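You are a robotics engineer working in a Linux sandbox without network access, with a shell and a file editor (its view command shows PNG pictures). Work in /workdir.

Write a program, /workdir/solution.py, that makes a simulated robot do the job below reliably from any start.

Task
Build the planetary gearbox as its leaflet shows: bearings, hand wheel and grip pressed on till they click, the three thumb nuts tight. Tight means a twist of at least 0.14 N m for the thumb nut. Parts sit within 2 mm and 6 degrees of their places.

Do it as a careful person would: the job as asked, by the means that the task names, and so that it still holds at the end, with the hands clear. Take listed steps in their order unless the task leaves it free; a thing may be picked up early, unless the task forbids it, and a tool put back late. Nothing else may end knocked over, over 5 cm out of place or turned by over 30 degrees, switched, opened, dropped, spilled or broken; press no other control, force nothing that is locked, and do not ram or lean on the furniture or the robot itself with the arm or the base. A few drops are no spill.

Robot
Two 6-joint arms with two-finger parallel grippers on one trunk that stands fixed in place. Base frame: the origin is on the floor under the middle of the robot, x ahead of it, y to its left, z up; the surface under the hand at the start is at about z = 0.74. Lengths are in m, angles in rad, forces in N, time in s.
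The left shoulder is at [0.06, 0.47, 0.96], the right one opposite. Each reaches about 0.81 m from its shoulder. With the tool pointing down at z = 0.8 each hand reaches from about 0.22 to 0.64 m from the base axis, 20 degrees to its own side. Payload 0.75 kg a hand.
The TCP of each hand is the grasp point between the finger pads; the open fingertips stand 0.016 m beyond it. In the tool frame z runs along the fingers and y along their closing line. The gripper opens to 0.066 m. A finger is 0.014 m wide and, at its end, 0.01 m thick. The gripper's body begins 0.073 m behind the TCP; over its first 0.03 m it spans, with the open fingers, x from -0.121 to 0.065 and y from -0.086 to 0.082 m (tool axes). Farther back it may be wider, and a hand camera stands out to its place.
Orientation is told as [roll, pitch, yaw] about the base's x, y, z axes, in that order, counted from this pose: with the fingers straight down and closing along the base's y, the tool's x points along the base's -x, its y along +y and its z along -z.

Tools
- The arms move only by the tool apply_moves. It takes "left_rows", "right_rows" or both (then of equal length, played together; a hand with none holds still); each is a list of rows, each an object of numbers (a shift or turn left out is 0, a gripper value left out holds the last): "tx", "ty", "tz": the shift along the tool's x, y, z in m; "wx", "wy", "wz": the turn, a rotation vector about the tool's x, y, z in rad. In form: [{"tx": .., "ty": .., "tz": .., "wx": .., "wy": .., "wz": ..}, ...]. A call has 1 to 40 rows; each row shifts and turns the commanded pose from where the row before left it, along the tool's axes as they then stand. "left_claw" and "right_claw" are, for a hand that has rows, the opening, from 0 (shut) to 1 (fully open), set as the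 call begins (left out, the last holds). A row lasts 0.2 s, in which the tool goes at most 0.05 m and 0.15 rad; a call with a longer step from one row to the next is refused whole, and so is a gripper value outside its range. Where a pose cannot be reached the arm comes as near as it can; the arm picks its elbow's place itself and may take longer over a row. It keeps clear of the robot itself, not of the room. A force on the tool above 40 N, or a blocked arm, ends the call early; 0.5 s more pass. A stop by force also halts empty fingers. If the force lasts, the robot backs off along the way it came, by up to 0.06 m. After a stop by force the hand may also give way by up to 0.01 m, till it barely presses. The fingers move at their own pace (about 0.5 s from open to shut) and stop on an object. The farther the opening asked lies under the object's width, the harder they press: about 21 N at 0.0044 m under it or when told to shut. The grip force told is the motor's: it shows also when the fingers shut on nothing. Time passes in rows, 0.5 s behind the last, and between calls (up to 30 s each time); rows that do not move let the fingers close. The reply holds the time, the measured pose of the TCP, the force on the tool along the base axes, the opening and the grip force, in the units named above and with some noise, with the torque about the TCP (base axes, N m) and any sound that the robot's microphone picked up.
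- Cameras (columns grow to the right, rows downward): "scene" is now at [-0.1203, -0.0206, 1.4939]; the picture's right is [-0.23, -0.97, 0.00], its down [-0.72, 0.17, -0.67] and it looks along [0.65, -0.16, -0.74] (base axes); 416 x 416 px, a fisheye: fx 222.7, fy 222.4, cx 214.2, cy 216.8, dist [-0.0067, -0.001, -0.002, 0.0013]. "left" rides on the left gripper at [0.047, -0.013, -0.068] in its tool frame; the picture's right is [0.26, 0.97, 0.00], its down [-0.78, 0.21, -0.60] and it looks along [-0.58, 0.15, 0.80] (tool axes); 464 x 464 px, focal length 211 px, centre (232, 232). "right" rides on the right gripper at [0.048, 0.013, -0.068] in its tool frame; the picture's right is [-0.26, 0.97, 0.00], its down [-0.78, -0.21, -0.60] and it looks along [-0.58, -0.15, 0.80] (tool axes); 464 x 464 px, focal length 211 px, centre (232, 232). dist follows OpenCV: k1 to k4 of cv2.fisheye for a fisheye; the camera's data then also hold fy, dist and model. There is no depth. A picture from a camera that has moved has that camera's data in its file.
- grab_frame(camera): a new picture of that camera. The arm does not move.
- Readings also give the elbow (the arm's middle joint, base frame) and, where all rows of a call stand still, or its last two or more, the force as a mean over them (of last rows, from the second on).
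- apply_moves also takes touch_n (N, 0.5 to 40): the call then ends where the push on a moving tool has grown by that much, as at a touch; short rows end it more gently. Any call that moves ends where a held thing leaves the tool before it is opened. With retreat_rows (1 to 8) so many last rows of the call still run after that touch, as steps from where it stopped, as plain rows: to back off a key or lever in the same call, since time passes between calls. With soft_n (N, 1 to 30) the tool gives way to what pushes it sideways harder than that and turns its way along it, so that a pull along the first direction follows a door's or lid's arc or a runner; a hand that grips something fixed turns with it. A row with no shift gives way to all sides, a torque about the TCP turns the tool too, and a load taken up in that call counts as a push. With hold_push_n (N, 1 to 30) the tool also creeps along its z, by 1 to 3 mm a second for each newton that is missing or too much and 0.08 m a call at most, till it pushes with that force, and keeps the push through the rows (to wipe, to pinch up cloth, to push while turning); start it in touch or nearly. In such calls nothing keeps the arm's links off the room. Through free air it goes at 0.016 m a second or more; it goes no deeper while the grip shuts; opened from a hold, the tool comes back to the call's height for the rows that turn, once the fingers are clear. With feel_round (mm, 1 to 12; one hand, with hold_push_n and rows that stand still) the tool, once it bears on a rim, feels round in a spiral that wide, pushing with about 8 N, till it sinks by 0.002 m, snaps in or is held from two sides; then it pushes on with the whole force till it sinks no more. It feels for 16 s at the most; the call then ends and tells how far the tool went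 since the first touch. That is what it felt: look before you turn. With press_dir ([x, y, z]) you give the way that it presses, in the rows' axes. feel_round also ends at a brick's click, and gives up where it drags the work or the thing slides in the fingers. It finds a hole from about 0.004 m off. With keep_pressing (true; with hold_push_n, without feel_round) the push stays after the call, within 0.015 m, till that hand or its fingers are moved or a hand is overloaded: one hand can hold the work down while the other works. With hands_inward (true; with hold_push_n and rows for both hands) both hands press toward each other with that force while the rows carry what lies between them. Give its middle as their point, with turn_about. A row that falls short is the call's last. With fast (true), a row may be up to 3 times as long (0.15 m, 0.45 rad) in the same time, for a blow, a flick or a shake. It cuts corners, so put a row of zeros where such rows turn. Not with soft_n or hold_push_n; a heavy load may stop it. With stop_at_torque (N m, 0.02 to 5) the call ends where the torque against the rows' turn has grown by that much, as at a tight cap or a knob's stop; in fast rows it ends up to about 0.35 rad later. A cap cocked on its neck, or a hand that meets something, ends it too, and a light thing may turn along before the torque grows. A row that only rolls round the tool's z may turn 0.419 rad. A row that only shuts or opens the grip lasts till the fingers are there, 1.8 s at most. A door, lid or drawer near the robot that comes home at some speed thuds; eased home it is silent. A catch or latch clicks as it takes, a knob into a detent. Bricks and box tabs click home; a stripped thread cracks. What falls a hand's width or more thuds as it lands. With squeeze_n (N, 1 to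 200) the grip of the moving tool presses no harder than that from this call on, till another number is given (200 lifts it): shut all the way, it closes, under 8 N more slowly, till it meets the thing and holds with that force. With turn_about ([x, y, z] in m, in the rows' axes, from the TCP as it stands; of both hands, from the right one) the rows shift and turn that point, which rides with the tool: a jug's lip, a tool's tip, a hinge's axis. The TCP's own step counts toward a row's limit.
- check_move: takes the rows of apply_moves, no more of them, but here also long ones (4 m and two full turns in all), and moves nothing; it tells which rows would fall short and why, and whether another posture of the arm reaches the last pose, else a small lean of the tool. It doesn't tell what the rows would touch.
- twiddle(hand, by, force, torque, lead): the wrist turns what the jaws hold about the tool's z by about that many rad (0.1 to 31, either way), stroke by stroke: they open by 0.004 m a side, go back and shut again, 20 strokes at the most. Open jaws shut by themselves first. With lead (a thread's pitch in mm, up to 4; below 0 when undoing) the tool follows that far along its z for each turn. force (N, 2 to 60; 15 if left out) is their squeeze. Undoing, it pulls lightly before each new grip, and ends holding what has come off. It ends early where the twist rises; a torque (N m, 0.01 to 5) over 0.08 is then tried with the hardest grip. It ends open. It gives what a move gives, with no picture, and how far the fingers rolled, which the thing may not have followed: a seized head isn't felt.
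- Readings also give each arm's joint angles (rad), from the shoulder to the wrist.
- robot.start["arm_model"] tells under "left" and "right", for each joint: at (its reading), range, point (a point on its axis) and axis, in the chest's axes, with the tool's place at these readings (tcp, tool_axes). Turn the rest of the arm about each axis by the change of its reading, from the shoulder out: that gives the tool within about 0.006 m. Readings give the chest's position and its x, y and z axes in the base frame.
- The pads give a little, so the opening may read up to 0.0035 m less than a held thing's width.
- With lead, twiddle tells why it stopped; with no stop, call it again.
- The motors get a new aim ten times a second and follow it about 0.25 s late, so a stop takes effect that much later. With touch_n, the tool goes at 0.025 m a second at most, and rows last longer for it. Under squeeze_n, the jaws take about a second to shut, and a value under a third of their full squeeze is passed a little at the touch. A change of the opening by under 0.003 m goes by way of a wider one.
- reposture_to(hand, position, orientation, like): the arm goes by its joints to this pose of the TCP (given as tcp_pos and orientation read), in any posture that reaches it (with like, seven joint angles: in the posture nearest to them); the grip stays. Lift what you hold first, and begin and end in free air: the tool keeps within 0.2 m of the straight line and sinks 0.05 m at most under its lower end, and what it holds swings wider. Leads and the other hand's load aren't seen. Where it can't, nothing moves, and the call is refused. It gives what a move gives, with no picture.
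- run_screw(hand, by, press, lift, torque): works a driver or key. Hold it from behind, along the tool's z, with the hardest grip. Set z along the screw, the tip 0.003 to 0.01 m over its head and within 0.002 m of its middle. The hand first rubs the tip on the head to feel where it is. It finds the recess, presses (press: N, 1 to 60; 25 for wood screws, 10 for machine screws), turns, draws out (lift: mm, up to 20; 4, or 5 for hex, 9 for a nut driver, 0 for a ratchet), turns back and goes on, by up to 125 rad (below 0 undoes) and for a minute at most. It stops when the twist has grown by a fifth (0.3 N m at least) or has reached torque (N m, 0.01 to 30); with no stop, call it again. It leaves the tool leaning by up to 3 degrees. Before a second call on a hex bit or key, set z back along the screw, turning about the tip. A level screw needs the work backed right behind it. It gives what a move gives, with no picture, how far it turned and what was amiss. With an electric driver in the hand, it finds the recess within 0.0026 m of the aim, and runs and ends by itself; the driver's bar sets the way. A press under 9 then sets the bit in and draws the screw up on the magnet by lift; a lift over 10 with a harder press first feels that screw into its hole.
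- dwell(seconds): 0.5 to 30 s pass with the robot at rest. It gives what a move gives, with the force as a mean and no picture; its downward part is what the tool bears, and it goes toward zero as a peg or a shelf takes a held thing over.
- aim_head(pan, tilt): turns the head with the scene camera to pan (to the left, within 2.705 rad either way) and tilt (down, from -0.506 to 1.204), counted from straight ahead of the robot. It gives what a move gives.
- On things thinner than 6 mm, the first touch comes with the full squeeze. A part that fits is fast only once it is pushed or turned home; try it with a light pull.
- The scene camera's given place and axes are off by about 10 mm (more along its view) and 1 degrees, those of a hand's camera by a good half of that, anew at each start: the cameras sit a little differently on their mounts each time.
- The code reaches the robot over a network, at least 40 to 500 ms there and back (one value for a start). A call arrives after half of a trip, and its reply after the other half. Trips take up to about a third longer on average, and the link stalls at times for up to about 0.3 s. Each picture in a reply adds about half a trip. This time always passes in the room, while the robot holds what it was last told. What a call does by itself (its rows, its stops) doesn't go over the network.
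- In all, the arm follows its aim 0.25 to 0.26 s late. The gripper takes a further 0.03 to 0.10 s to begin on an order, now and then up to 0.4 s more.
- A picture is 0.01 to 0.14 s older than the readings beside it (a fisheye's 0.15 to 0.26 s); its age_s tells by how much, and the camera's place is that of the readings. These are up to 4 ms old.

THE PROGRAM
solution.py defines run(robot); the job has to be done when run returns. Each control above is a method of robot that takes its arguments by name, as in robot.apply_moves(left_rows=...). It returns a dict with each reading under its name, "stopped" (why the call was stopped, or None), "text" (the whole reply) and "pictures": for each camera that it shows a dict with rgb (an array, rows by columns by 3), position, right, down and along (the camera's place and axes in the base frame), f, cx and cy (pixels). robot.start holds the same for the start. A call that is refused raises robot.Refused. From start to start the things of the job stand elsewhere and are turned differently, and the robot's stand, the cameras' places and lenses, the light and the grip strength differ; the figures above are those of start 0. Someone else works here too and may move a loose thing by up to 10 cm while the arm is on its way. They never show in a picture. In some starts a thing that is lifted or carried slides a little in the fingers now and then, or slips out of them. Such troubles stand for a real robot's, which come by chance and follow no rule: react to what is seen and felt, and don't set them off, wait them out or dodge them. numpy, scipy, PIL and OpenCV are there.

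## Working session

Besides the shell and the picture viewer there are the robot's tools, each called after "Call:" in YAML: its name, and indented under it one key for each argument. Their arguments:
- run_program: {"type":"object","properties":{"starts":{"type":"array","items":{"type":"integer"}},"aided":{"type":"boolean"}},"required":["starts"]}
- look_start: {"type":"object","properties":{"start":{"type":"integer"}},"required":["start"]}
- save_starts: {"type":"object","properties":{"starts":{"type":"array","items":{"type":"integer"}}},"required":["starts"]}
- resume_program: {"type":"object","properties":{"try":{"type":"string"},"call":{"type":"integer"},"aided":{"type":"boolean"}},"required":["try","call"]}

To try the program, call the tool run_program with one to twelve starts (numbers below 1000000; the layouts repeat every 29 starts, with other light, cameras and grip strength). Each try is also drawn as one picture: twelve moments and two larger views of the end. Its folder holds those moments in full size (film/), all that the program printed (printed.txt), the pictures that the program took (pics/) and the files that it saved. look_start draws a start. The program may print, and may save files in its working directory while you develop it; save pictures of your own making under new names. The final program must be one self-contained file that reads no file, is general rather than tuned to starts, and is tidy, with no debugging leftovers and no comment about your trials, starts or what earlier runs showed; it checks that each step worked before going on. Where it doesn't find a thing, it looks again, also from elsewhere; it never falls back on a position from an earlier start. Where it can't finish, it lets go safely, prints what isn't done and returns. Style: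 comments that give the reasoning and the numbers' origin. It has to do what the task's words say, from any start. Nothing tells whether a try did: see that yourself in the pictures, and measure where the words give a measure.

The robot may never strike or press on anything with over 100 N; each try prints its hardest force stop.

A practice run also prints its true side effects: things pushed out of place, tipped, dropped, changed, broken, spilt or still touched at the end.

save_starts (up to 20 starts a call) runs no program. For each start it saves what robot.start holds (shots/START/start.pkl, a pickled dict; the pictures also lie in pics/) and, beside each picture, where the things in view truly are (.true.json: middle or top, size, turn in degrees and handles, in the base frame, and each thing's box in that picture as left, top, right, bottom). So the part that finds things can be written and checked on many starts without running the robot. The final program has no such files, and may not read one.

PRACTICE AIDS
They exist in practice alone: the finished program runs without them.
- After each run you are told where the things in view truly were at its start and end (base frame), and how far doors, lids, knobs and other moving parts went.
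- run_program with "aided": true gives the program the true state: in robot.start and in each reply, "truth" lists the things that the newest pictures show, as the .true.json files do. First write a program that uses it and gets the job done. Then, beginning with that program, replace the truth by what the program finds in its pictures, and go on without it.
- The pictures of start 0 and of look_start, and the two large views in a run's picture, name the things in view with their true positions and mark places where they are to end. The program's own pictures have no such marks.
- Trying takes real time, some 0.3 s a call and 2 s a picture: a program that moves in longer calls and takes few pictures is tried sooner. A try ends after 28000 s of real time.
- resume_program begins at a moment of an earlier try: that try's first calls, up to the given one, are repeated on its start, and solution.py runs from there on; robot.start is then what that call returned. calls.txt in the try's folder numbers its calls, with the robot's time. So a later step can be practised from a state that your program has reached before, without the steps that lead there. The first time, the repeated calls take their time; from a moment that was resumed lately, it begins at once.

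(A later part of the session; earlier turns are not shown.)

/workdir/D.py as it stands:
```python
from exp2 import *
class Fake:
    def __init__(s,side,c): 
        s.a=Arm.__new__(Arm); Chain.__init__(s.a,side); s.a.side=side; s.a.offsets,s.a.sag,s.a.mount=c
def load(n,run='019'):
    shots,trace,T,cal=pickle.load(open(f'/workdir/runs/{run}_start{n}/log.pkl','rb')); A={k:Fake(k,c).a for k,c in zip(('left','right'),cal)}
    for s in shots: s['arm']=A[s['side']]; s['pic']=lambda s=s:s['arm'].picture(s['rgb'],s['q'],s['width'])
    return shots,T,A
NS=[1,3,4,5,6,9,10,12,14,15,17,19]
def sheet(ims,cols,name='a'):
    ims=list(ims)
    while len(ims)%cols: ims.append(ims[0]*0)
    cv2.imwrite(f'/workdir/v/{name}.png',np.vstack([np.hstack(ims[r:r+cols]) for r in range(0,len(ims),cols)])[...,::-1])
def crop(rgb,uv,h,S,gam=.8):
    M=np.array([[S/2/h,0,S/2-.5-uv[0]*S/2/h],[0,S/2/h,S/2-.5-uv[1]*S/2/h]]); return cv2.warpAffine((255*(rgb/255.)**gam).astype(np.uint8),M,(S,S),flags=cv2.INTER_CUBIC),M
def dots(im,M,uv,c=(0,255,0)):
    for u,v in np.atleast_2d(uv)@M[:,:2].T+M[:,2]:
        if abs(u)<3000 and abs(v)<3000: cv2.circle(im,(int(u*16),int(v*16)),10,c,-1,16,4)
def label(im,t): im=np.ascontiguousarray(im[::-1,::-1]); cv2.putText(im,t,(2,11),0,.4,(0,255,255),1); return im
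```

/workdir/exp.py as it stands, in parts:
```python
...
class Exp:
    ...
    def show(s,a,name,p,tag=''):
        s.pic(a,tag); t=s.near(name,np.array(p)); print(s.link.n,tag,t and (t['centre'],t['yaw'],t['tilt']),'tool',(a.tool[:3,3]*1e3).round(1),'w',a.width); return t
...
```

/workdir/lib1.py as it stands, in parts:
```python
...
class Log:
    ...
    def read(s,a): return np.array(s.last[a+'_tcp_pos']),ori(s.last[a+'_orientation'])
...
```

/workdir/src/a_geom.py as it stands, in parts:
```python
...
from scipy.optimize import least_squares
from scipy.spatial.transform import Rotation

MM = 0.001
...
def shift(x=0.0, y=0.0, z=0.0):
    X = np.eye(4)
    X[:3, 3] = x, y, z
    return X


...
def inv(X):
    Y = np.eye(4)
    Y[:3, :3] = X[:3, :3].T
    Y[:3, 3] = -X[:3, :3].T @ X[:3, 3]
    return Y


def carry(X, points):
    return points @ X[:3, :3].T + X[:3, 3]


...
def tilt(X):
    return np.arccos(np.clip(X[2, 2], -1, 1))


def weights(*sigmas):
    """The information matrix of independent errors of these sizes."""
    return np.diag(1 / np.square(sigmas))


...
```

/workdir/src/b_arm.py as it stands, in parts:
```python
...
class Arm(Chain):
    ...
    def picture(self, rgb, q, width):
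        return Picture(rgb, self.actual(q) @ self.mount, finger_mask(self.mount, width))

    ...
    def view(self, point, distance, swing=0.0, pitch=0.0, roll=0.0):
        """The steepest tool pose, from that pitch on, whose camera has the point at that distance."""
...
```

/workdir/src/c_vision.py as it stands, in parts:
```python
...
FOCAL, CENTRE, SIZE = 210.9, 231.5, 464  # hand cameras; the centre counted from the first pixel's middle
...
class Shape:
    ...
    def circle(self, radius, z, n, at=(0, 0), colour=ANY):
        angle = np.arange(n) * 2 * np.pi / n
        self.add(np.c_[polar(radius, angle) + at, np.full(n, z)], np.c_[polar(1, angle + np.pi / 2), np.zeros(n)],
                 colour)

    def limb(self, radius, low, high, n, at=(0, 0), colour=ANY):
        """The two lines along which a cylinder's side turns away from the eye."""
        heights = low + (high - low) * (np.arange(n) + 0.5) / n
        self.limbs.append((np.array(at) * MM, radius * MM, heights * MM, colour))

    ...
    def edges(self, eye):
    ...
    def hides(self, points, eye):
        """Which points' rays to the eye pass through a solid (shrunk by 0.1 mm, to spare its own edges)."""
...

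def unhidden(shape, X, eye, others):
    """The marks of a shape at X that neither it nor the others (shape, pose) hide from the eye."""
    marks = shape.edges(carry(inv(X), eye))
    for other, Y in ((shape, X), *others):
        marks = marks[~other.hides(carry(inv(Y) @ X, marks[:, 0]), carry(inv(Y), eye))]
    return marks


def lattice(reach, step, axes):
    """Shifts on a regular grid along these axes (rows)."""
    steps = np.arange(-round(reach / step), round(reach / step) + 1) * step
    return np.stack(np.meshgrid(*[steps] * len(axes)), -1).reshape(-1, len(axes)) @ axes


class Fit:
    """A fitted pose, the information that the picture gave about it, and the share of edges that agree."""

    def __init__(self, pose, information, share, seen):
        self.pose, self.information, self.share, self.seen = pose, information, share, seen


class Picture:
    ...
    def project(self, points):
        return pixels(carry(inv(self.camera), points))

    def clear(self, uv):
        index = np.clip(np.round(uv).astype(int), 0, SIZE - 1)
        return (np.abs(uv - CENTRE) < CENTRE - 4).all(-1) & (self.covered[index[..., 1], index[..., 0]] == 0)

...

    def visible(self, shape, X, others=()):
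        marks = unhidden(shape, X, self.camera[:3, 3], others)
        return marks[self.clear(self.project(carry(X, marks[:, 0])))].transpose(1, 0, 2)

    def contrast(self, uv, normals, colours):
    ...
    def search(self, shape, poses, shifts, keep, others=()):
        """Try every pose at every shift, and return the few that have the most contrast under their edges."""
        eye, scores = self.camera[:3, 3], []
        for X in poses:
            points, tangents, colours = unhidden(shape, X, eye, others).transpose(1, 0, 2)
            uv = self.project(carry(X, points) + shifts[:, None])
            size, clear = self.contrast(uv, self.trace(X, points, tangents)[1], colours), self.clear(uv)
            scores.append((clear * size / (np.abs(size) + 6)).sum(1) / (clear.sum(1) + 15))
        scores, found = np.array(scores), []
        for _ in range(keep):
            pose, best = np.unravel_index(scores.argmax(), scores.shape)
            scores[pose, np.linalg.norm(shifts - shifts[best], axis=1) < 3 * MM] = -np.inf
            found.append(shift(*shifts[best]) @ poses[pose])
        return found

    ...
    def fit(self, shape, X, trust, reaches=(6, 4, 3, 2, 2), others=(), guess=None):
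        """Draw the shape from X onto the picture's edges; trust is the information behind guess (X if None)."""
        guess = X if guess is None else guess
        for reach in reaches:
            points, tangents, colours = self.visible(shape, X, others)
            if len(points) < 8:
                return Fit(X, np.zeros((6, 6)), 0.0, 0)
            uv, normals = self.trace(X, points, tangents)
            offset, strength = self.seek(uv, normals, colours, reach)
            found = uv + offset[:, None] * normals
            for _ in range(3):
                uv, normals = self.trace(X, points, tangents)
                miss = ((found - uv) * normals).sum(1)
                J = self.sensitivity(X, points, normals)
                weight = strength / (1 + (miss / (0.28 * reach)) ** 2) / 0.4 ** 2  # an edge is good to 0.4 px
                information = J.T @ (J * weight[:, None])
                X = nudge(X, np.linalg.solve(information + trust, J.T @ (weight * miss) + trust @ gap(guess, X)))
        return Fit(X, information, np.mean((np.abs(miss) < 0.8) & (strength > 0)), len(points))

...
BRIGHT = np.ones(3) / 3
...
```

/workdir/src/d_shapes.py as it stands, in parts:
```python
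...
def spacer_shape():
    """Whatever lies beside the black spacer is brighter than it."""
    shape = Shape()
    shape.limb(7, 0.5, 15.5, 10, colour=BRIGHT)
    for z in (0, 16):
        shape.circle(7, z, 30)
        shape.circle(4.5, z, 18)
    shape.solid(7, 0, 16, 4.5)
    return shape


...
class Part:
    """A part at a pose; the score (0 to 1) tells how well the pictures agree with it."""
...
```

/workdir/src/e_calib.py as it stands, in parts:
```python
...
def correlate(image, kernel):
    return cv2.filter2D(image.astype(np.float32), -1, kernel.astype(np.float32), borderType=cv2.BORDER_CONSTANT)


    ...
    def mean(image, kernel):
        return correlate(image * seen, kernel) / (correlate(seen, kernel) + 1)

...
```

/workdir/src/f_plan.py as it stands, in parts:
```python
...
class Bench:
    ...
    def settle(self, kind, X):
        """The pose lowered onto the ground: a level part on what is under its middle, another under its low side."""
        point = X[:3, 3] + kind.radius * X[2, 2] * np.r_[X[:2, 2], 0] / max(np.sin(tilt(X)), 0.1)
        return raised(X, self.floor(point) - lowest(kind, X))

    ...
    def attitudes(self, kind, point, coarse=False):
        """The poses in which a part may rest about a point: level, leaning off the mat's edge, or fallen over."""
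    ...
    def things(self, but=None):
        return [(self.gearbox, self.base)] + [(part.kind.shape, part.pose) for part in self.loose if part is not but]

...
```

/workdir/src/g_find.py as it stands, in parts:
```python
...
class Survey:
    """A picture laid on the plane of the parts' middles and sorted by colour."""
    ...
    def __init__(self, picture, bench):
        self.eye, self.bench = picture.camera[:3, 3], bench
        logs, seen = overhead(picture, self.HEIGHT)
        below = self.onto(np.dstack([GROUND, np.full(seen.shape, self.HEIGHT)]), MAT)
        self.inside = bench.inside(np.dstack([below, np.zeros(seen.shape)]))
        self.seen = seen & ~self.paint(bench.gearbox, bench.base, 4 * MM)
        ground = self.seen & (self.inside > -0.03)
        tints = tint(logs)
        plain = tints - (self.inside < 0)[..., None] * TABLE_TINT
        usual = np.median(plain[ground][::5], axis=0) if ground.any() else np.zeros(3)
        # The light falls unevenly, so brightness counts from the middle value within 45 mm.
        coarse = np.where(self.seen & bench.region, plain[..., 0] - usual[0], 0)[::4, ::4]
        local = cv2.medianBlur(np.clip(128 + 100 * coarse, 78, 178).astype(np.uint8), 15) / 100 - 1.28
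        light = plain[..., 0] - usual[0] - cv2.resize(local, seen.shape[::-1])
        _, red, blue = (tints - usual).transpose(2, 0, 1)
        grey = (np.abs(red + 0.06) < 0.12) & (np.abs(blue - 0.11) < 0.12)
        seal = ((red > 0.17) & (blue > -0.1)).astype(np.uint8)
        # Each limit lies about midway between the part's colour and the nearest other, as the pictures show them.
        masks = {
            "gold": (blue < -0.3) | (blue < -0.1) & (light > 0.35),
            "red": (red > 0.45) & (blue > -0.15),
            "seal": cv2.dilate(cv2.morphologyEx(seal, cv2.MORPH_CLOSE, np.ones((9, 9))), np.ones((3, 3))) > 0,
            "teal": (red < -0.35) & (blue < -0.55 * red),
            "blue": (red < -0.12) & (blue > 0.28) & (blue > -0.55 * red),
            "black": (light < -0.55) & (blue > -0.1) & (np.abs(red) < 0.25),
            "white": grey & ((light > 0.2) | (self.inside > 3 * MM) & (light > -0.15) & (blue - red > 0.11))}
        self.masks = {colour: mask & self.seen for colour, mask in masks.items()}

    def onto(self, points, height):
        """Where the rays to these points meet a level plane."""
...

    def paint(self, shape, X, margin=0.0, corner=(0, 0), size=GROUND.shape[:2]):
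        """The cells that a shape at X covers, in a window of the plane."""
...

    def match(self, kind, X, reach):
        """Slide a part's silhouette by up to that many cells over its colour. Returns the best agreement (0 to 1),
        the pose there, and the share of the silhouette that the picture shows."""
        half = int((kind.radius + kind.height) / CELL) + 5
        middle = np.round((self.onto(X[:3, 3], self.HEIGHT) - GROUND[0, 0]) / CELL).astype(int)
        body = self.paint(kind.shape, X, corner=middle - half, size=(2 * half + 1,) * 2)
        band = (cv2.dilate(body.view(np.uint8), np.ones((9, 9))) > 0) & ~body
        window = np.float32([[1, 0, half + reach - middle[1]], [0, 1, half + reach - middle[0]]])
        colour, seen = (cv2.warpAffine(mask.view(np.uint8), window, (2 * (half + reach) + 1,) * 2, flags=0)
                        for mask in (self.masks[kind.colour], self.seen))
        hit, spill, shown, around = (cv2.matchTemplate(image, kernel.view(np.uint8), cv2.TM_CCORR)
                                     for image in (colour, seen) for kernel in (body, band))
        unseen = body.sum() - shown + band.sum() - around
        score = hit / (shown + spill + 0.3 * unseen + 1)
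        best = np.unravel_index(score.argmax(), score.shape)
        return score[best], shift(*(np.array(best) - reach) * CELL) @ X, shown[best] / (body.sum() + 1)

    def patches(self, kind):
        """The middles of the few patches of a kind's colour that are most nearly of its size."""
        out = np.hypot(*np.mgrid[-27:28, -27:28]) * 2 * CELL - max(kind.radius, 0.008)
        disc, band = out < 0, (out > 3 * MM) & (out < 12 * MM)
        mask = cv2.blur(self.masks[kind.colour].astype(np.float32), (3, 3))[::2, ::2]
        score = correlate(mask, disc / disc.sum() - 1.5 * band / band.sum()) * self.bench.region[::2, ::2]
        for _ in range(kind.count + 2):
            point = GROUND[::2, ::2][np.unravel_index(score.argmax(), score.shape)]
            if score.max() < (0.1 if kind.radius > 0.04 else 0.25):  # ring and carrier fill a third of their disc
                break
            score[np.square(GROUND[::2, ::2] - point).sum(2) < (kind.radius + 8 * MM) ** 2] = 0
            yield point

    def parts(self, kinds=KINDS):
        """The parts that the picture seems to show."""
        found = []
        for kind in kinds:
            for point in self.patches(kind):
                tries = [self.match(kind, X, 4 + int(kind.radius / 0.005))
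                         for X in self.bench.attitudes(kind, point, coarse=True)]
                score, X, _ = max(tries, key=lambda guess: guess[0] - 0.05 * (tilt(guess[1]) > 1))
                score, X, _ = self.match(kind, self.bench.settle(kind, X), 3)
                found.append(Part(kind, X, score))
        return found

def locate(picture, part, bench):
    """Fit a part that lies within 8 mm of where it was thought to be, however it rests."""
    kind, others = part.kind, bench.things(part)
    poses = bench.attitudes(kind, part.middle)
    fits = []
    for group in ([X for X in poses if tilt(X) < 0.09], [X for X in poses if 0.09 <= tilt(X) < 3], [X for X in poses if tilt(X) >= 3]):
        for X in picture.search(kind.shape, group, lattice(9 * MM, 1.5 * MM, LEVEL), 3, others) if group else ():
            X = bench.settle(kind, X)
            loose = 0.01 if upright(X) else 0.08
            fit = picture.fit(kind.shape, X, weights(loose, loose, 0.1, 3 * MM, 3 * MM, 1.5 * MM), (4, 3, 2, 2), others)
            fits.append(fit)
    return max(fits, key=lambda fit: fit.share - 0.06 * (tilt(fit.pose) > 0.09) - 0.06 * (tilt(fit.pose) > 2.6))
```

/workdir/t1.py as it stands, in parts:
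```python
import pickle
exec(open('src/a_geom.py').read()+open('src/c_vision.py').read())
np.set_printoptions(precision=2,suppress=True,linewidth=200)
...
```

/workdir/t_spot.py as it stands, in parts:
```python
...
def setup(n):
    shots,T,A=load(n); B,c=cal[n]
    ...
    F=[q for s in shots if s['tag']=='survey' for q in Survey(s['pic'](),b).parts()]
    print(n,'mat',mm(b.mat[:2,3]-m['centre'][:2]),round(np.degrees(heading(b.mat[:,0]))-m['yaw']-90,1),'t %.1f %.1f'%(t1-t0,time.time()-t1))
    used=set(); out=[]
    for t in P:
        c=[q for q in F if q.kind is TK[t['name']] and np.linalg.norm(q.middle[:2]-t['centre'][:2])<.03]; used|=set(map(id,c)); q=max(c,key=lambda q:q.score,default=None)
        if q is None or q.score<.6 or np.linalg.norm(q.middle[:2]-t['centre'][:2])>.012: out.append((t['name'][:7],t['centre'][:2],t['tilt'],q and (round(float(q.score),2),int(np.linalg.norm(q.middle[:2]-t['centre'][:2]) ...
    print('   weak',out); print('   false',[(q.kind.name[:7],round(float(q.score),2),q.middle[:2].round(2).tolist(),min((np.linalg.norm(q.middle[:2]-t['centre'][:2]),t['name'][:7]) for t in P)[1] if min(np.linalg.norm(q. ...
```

```bash
cd /workdir && python3 - <<'EOF'
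s=open('src/g_find.py').read()
a=s.index('    def match(');b=s.index('def locate')
s=s[:a]+'''    def match(self, kind, X, reach):
        """Slide a part's silhouette by up to that many cells: its colour should fill it and end at it. Returns the
        best agreement (1 at most), the pose there, and the share of the silhouette that the picture shows."""
        half = int((kind.radius + 0.8 * kind.height) / CELL) + 6
        middle = np.round((self.onto(X[:3, 3], self.HEIGHT) - GROUND[0, 0]) / CELL).astype(int)
        body = self.paint(kind.shape, X, corner=middle - half, size=(2 * half + 1,) * 2)
        out = cv2.distanceTransform((~body).view(np.uint8), cv2.DIST_L2, 3)
        band = (out > 1.5) & (out < 5.5)
        window = np.float32([[1, 0, half + reach - middle[1]], [0, 1, half + reach - middle[0]]])
        colour, seen = (cv2.warpAffine(mask.view(np.uint8), window, (2 * (half + reach) + 1,) * 2, flags=0)
                        for mask in (self.masks[kind.colour], self.seen))
        kernel = body / (body.sum() + 1) - 1.5 * band / (band.sum() + 1)
        score = fftconvolve(np.where(seen, colour, 0.3), kernel[::-1, ::-1], "valid")
        i, j = np.unravel_index(score.argmax(), score.shape)
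        shown = (seen[i:i + len(body), j:j + len(body)] * body).sum() / (body.sum() + 1)
        return score[i, j], shift((i - reach) * CELL, (j - reach) * CELL) @ X, shown

    def patches(self, kind):
        """The middles of the few patches of a kind's colour that are most nearly of its size."""
        cells = int((kind.radius + 0.016) / (2 * CELL))
        out = np.hypot(*np.mgrid[-cells:cells + 1, -cells:cells + 1]) * 2 * CELL - kind.radius
        disc, band = out < 0, (out > 6 * MM) & (out < 15 * MM)
        mask = cv2.blur(self.masks[kind.colour].astype(np.float32), (3, 3))[::2, ::2]
        score = correlate(mask, disc / disc.sum() - 1.5 * band / band.sum()) * self.bench.region[::2, ::2]
        for _ in range(kind.count + 3):
            point = GROUND[::2, ::2][np.unravel_index(score.argmax(), score.shape)]
            if score.max() < (0.1 if kind.radius > 0.04 else 0.25):  # ring and carrier fill a third of their disc
                break
            score[np.square(GROUND[::2, ::2] - point).sum(2) < (kind.radius + 8 * MM) ** 2] = 0
            yield point

    def parts(self, kinds=KINDS):
        """The parts that the picture seems to show."""
        found = []
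        for kind in kinds:
            for point in self.patches(kind):
                tries = [self.match(kind, X, 4 + int(kind.radius / 0.005))
                         for X in self.bench.attitudes(kind, point, coarse=True)]
                score, X, _ = max(tries, key=lambda guess: guess[0] - 0.05 * (tilt(guess[1]) > 1))
                score, X, _ = self.match(kind, self.bench.settle(kind, X), 3)
                found.append(Part(kind, X, score))
        return found


'''+s[b:]
s=s.replace('''        self.masks = {colour''','''        masks["white"] &= ~label | (light > 9)
        self.masks = {colour''').replace('''        masks["white"] &= ~label | (light > 9)
''','')
open('src/g_find.py','w').write(s)
s=open('src/a_geom.py').read()
s=s.replace("from scipy.spatial","from scipy.signal import fftconvolve\nfrom scipy.spatial")
open('src/a_geom.py','w').write(s)
s=open('t_spot.py').read()
a=s.index("    print(n,'mat'")
s=s[:a]+'''    used=set(); out=[]
    for t in P:
        c=[q for q in F if q.kind is TK[t['name']] and np.linalg.norm(q.middle[:2]-t['centre'][:2])<.02]; used|=set(map(id,c)); q=max(c,key=lambda q:q.score,default=None)
        if q is None or q.score<.55: out.append('%s t%d %s'%(t['name'][-6:],t['tilt'],q and '%.2f'%q.score))
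    fl=[q for q in sorted(F,key=lambda q:-q.score) if id(q) not in used and q.score>.4 and not any(o.score>q.score and np.linalg.norm((o.middle-q.middle)[:2])<max(o.kind.radius,q.kind.radius)+.003 and o.kind is not RING for o in F)]
    print(n,'t%.0f'%(time.time()-t1),'WEAK',out,'FALSE',len(fl),['%s %.2f %s'%(q.kind.name[-6:],q.score,carry(inv(b.mat),q.middle)[:2]) for q in fl[:5]])
'''
open('t_spot.py','w').write(s)
EOF
cat > both.sh <<'EOF'
export OMP_NUM_THREADS=1 OPENBLAS_NUM_THREADS=1 OPENCV_FOR_THREADS_NUM=1
python3 $1 1 3 4 5 6 9 > /tmp/o1 2>&1 & python3 $1 10 12 14 15 17 19 >/tmp/o2 2>&1; wait; cat /tmp/o1 /tmp/o2 | tr -d "'" | cut -c1-${2:-300}
EOF
sh both.sh t_spot.py
```

```text
1 t5 WEAK [n gear t0 0.52] FALSE 11 [earing 0.66 [-0.2   0.01], grip 0.66 [-0.15  0.23], grip 0.64 [-0.15  0.32], earing 0.56 [-0.2   0.46], grip 0.48 [-0.02 -0.4 ]]
3 t5 WEAK [n gear t20 0.47, spacer t0 0.51] FALSE 20 [grip 0.70 [-0.16  0.12], grip 0.66 [-0.15  0.33], grip 0.61 [-0.15  0.24], earing 0.56 [-0.19 -0.19], grip 0.54 [-0.18 -0.4 ]]
4 t5 WEAK [] FALSE 14 [grip 0.64 [-0.15  0.32], earing 0.56 [-0.2  -0.38], spacer 0.55 [ 0.26 -0.27], n gear 0.55 [-0.17 -0.53], n gear 0.55 [ 0.23 -0.3 ]]
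5 t5 WEAK [n gear t0 0.52,  wheel t0 0.29] FALSE 18 [grip 0.61 [-0.18  0.11], grip 0.60 [-0.15  0.24], grip 0.55 [-0.01 -0.38], grip 0.52 [-0.15  0.25], spacer 0.52 [0.11 0.33]]
6 t6 WEAK [n gear t0 None] FALSE 13 [spacer 0.68 [ 0.25 -0.02], grip 0.63 [-0.15  0.23], grip 0.58 [-0.15  0.32], spacer 0.55 [0.13 0.28], earing 0.54 [-0.19  0.23]]
9 t6 WEAK [mb nut t48 0.53] FALSE 13 [spacer 0.67 [ 0.24 -0.25], earing 0.58 [-0.19  0.46], n gear 0.58 [ 0.23 -0.29], grip 0.57 [-0.15  0.32], earing 0.55 [-0.2  -0.08]]
10 t6 WEAK [n gear t23 0.49, spacer t0 0.48, k grip t0 0.40] FALSE 15 [grip 0.71 [-0.19  0.06], grip 0.65 [-0.13  0.34], grip 0.65 [-0.12  0.35], grip 0.61 [-0.15  0.32], grip 0.59 [-0.15  0.23]]
12 t6 WEAK [spacer t0 None, spacer t0 None] FALSE 25 [earing 0.85 [-0.19 -0.37], grip 0.66 [-0.15  0.25], grip 0.66 [-0.15  0.33], grip 0.66 [-0.18 -0.09], grip 0.56 [-0.08 -0.33]]
14 t4 WEAK [k grip t0 0.52] FALSE 12 [earing 0.69 [-0.2  -0.26], earing 0.64 [-0.2  0.2], earing 0.60 [-0.2   0.04], grip 0.57 [-0.15  0.24], grip 0.56 [-0.15  0.32]]
15 t4 WEAK [mb nut t10 0.52, k grip t0 0.49] FALSE 11 [spacer 0.61 [ 0.26 -0.24], grip 0.57 [-0.15  0.24], earing 0.56 [-0.19  0.3 ], spacer 0.48 [-0.17  0.19], earing 0.47 [-0.2  -0.19]]
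17 t6 WEAK [] FALSE 12 [grip 0.81 [-0.15  0.32], earing 0.68 [-0.2  -0.15], earing 0.64 [-0.2   0.26], spacer 0.60 [0.02 0.34], grip 0.56 [-0.18 -0.16]]
19 t6 WEAK [mb nut t0 0.34, mb nut t11 None] FALSE 13 [grip 0.66 [-0.08  0.16], earing 0.65 [-0.2  -0.15], earing 0.64 [-0.2  -0.39], grip 0.56 [-0.16 -0.54], earing 0.52 [-0.2   0.12]]
```

```bash
cd /workdir && cat > t_loc.py <<'EOF'
from t_spot import *
for n in map(int,sys.argv[1:]):
    shots,P,T,b=setup(n); R=[]; t0=time.time()
    for i,s in enumerate(shots):
        if not s['tag'].startswith('close'): continue
        p=s['pic'](); name=s['tag'][6:]; k=TK[name]; aim=carry(p.camera,SIGHT*.16)
        c=[t for t in (s['truth'] or [])+P if t['name']==name]; t=min(c,key=lambda t:round(np.linalg.norm(t['centre']-aim),2))
        v=Survey(p,b); F=[q for q in v.parts([k]) if np.linalg.norm(q.middle[:2]-t['centre'][:2])<.03]
        if not F: R.append((i,name,t,None,None)); continue
        q=max(F,key=lambda q:q.score); f=locate(p,q,b); R.append((i,name,t,q,f))
    pickle.dump([(i,nm,t,q and (q.pose,q.score),f and (f.pose,f.share,f.seen)) for i,nm,t,q,f in R],open(f'/tmp/loc{n}.pkl','wb'))
    out=[]
    for i,nm,t,q,f in R:
        if q is None: out.append('%d %s NONE'%(i,nm[-6:])); continue
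        k=TK[nm]; c=carry(f.pose,np.array([-.0094*0,0,t['size'][2]/2])); e=(c-t['centre'])*1e3; tl=np.degrees(tilt(f.pose)); tt=t['tilt']
        if k in(BEARING,SPACER): tl,tt=min(tl,180-tl),min(tt,180-tt)
        if abs(tl-tt)>6 or f.share<.6 or q.score<.5 or (np.linalg.norm(e[:2])>10 and k is not CARRIER): out.append('%d %s s%.2f f%.2f t%d/%d e%d'%(i,nm[-6:],q.score,f.share,tl,tt,np.linalg.norm(e[:2])))
    print(n,len(R),'t%.0f'%(time.time()-t0),out)
EOF
sh both.sh t_loc.py 700
```

```text
1 16 t8 [28 mb nut s0.89 f0.97 t16/0 e2]
3 17 t8 [33 spacer NONE, 39 spacer s0.44 f0.70 t0/0 e6]
4 16 t11 [27 mb nut s0.95 f0.85 t18/0 e3, 31 spacer s0.91 f0.58 t0/0 e7]
5 15 t9 [26 mb nut s0.92 f0.88 t19/0 e4, 31 spacer s0.88 f0.72 t78/90 e3, 35 spacer s0.74 f0.52 t85/0 e9]
6 17 t10 [29 mb nut s0.96 f0.93 t17/0 e3, 36 n gear NONE]
9 19 t9 [28 mb nut s0.97 f0.91 t18/0 e7]
10 17 t9 [28 mb nut s0.95 f0.88 t17/0 e3, 38 spacer s0.69 f0.65 t85/0 e14]
12 15 t8 [24 spacer s0.85 f0.67 t0/0 e22]
14 18 t9 [36 spacer s0.84 f0.61 t14/0 e6, 39 k grip s0.33 f0.66 t0/0 e7]
15 16 t9 [34 spacer s0.88 f0.54 t0/0 e5]
17 15 t7 [25 spacer s0.78 f0.60 t84/90 e4, 36 spacer s0.74 f0.57 t0/0 e1]
19 15 t8 [34 spacer s0.78 f0.66 t14/0 e4, 38 spacer s0.62 f0.67 t86/0 e4]
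```

```bash
cd /workdir && cat > t_lv.py <<'EOF'
from t_spot import *
ims=[]; cache={}
for a in sys.argv[1:]:
    n,i=map(int,a.split(':'))
    if n not in cache: cache={n:setup(n)}
    shots,P,T,b=cache[n]; r=[r for r in pickle.load(open(f'/tmp/loc{n}.pkl','rb')) if r[0]==i][0]; p=shots[i]['pic'](); k=TK[r[1]]
    uv=p.project(np.array(r[2]['centre'])); h=max(26,k.radius*2600)
    im,M=crop(p.rgb,uv,h,200); im2=im.copy()
    if r[4]: X=r[4][0]; dots(im2,M,p.project(carry(X,p.visible(k.shape,X)[0])))
    ims+=[label(im,a),label(im2,'%.2f t%d'%(r[4][1],np.degrees(tilt(X))) if r[4] else '')]
sheet(ims,8)
EOF
python3 t_lv.py 1:28 4:27 4:31 3:33 3:39 5:31 5:35 10:38 12:24 14:36 14:39 15:34 17:25 19:34 19:38 9:28
```

```text
(no output)
```

View /workdir/v/a.png

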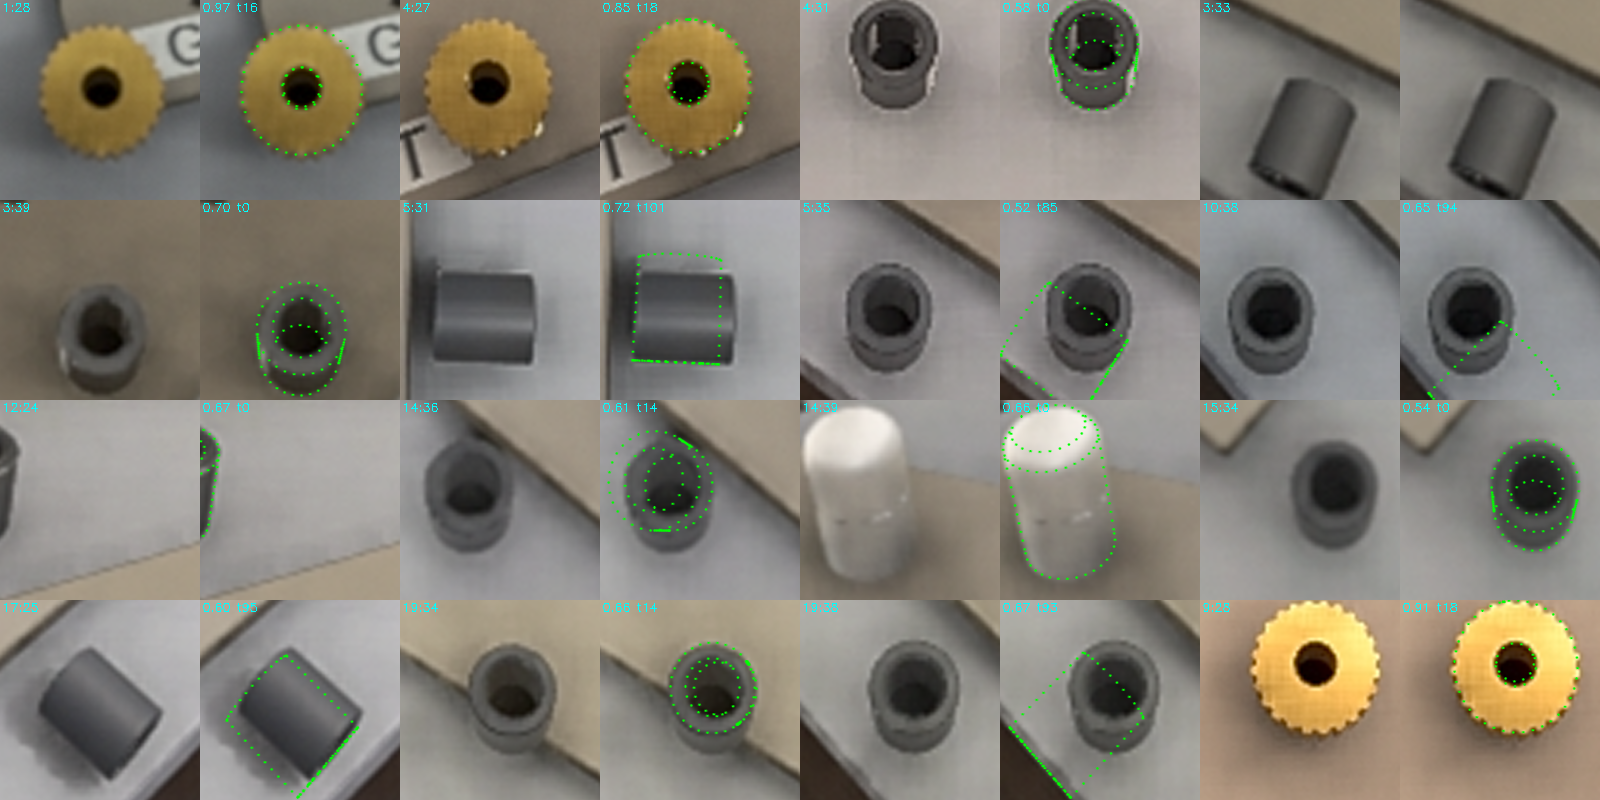

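```bash
cd /workdir && python3 - <<'EOF'
s=open('src/c_vision.py').read()
s=s.replace('''    """A fitted pose, the information that the picture gave about it, and the share of edges that agree."""

    def __init__(self, pose, information, share, seen):
        self.pose, self.information, self.share, self.seen = pose, information, share, seen
''','''    """A fitted pose and the information that the picture gave about it. share: how many of the edge points agree
    with the picture. support: the strength of those that do, less a little for each of the others."""

    def __init__(self, pose, information, share, support):
        self.pose, self.information, self.share, self.support = pose, information, share, support
''')
s=s.replace('''    def visible(self, shape, X, others=()):
        marks = unhidden(shape, X, self.camera[:3, 3], others)
        return marks[self.clear(self.project(carry(X, marks[:, 0])))].transpose(1, 0, 2)
''','''    def marks(self, shape, X, others):
        """The marks of a shape at X that neither it nor the others (shape, pose) hide. Where several crowd into
        two pixels, as on a circle seen edge on, one stands for them all."""
        eye = self.camera[:3, 3]
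        marks = shape.edges(carry(inv(X), eye))
        for other, Y in ((shape, X), *others):
            marks = marks[~other.hides(carry(inv(Y) @ X, marks[:, 0]), carry(inv(Y), eye))]
        cells = np.round(self.project(carry(X, marks[:, 0])) / 2) @ [1, SIZE]
        return marks[np.unique(cells, return_index=True)[1]]

    def visible(self, shape, X, others=()):
        marks = self.marks(shape, X, others)
        return marks[self.clear(self.project(carry(X, marks[:, 0])))].transpose(1, 0, 2)
''')
a=s.index('def unhidden'); b=s.index('def lattice'); s=s[:a]+s[b:]
s=s.replace('''        eye, scores = self.camera[:3, 3], []
        for X in poses:
            points, tangents, colours = unhidden(shape, X, eye, others).transpose(1, 0, 2)''','''        scores = []
        for X in poses:
            points, tangents, colours = self.marks(shape, X, others).transpose(1, 0, 2)''')
s=s.replace("scores.append((clear * size / (np.abs(size) + 6)).sum(1) / (clear.sum(1) + 15))","scores.append((clear * (size / (np.abs(size) + 6) - 0.3)).sum(1))  # 0.3: what chance gives")
s=s.replace("return Fit(X, np.zeros((6, 6)), 0.0, 0)","return Fit(X, np.zeros((6, 6)), 0.0, -np.inf)")
s=s.replace("        return Fit(X, information, np.mean((np.abs(miss) < 0.8) & (strength > 0)), len(points))","        agree = (np.abs(miss) < 0.8) & (strength > 0)\n        return Fit(X, information, agree.mean(), np.where(agree, strength, -0.25).sum())")
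open('src/c_vision.py','w').write(s)
s=open('src/d_shapes.py').read()
s=s.replace('''    shape.limb(7, 0.5, 15.5, 10, colour=BRIGHT)
    for z in (0, 16):
        shape.circle(7, z, 30)
        shape.circle(4.5, z, 18)
''','''    shape.limb(7, 0.5, 15.5, 12, colour=BRIGHT)
    for z in (0, 16):
        shape.circle(7, z, 32)
        shape.circle(4.5, z, 22, colour=BRIGHT)
''').replace('"""Whatever lies beside the black spacer is brighter than it."""','"""The black spacer is darker than whatever lies beside it, and its bore is darker still."""')
open('src/d_shapes.py','w').write(s)
s=open('src/g_find.py').read()
s=s.replace('''"black": (light < -0.55) & (blue > -0.1) & (np.abs(red) < 0.25),''','''"black": (light < np.where(on_mat, np.where(grey, -0.2, -0.6), -0.35)) & (blue > -0.1) & (red < 0.25) & (red > -0.25),''')
s=s.replace("(self.inside > 3 * MM) & (light > -0.15) & (blue - red > 0.11))","on_mat & (light > -0.15))")
s=s.replace("grey = (np.abs(red + 0.06) < 0.12) & (np.abs(blue - 0.11) < 0.12)","on_mat = self.inside > 3 * MM\n        grey = (np.abs(red + 0.06) < 0.12) & (np.abs(blue - 0.11) < 0.12) & (blue - red > 0.11 * on_mat)")
a=s.index('def locate')
s=s[:a]+'''def locate(picture, part, bench):
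    """Fit a part that lies within 6 mm of where it was thought to be, however it rests."""
    kind, others = part.kind, bench.things(part)
    poses, fits = bench.attitudes(kind, part.middle), []
    for low, high in ((-1, 0.01), (0.01, 1), (1, 3), (3, 4)):  # level, leaning, on its side, on its head
        group = [X for X in poses if low < tilt(X) <= high]
        for X in picture.search(kind.shape, group, lattice(6 * MM, 1 * MM, LEVEL), 3, others) if group else ():
            sway = 0.08 if high == 1 else 0.01
            trust = weights(sway, sway, 0.1, 3 * MM, 3 * MM, 2 * MM)
            fits.append(picture.fit(kind.shape, bench.settle(kind, X), trust, (4, 3, 2, 2), others))
    # Parts mostly stand level, so a picture has to speak clearly for anything else.
    return max(fits, key=lambda fit: fit.support * (1 - 0.1 * (tilt(fit.pose) > 0.09) - 0.1 * (tilt(fit.pose) > 2.6)))
'''
open('src/g_find.py','w').write(s)
EOF
sed -i 's/f.seen/f.support/' t_loc.py; sh both.sh t_loc.py 700
```

```text
1 16 t8 []
3 17 t8 [26 mb nut s0.95 f0.93 t19/0 e3]
4 16 t9 []
5 15 t8 [31 spacer s0.83 f0.59 t89/90 e3, 35 spacer NONE]
6 17 t9 [36 n gear NONE]
9 19 t9 []
10 17 t8 [38 spacer NONE]
12 15 t7 [24 spacer s0.88 f0.70 t0/0 e22]
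14 18 t8 [28 mb nut s0.97 f0.89 t17/10 e6, 39 k grip s0.33 f0.64 t0/0 e7]
15 16 t8 []
17 15 t8 []
19 15 t7 []
```

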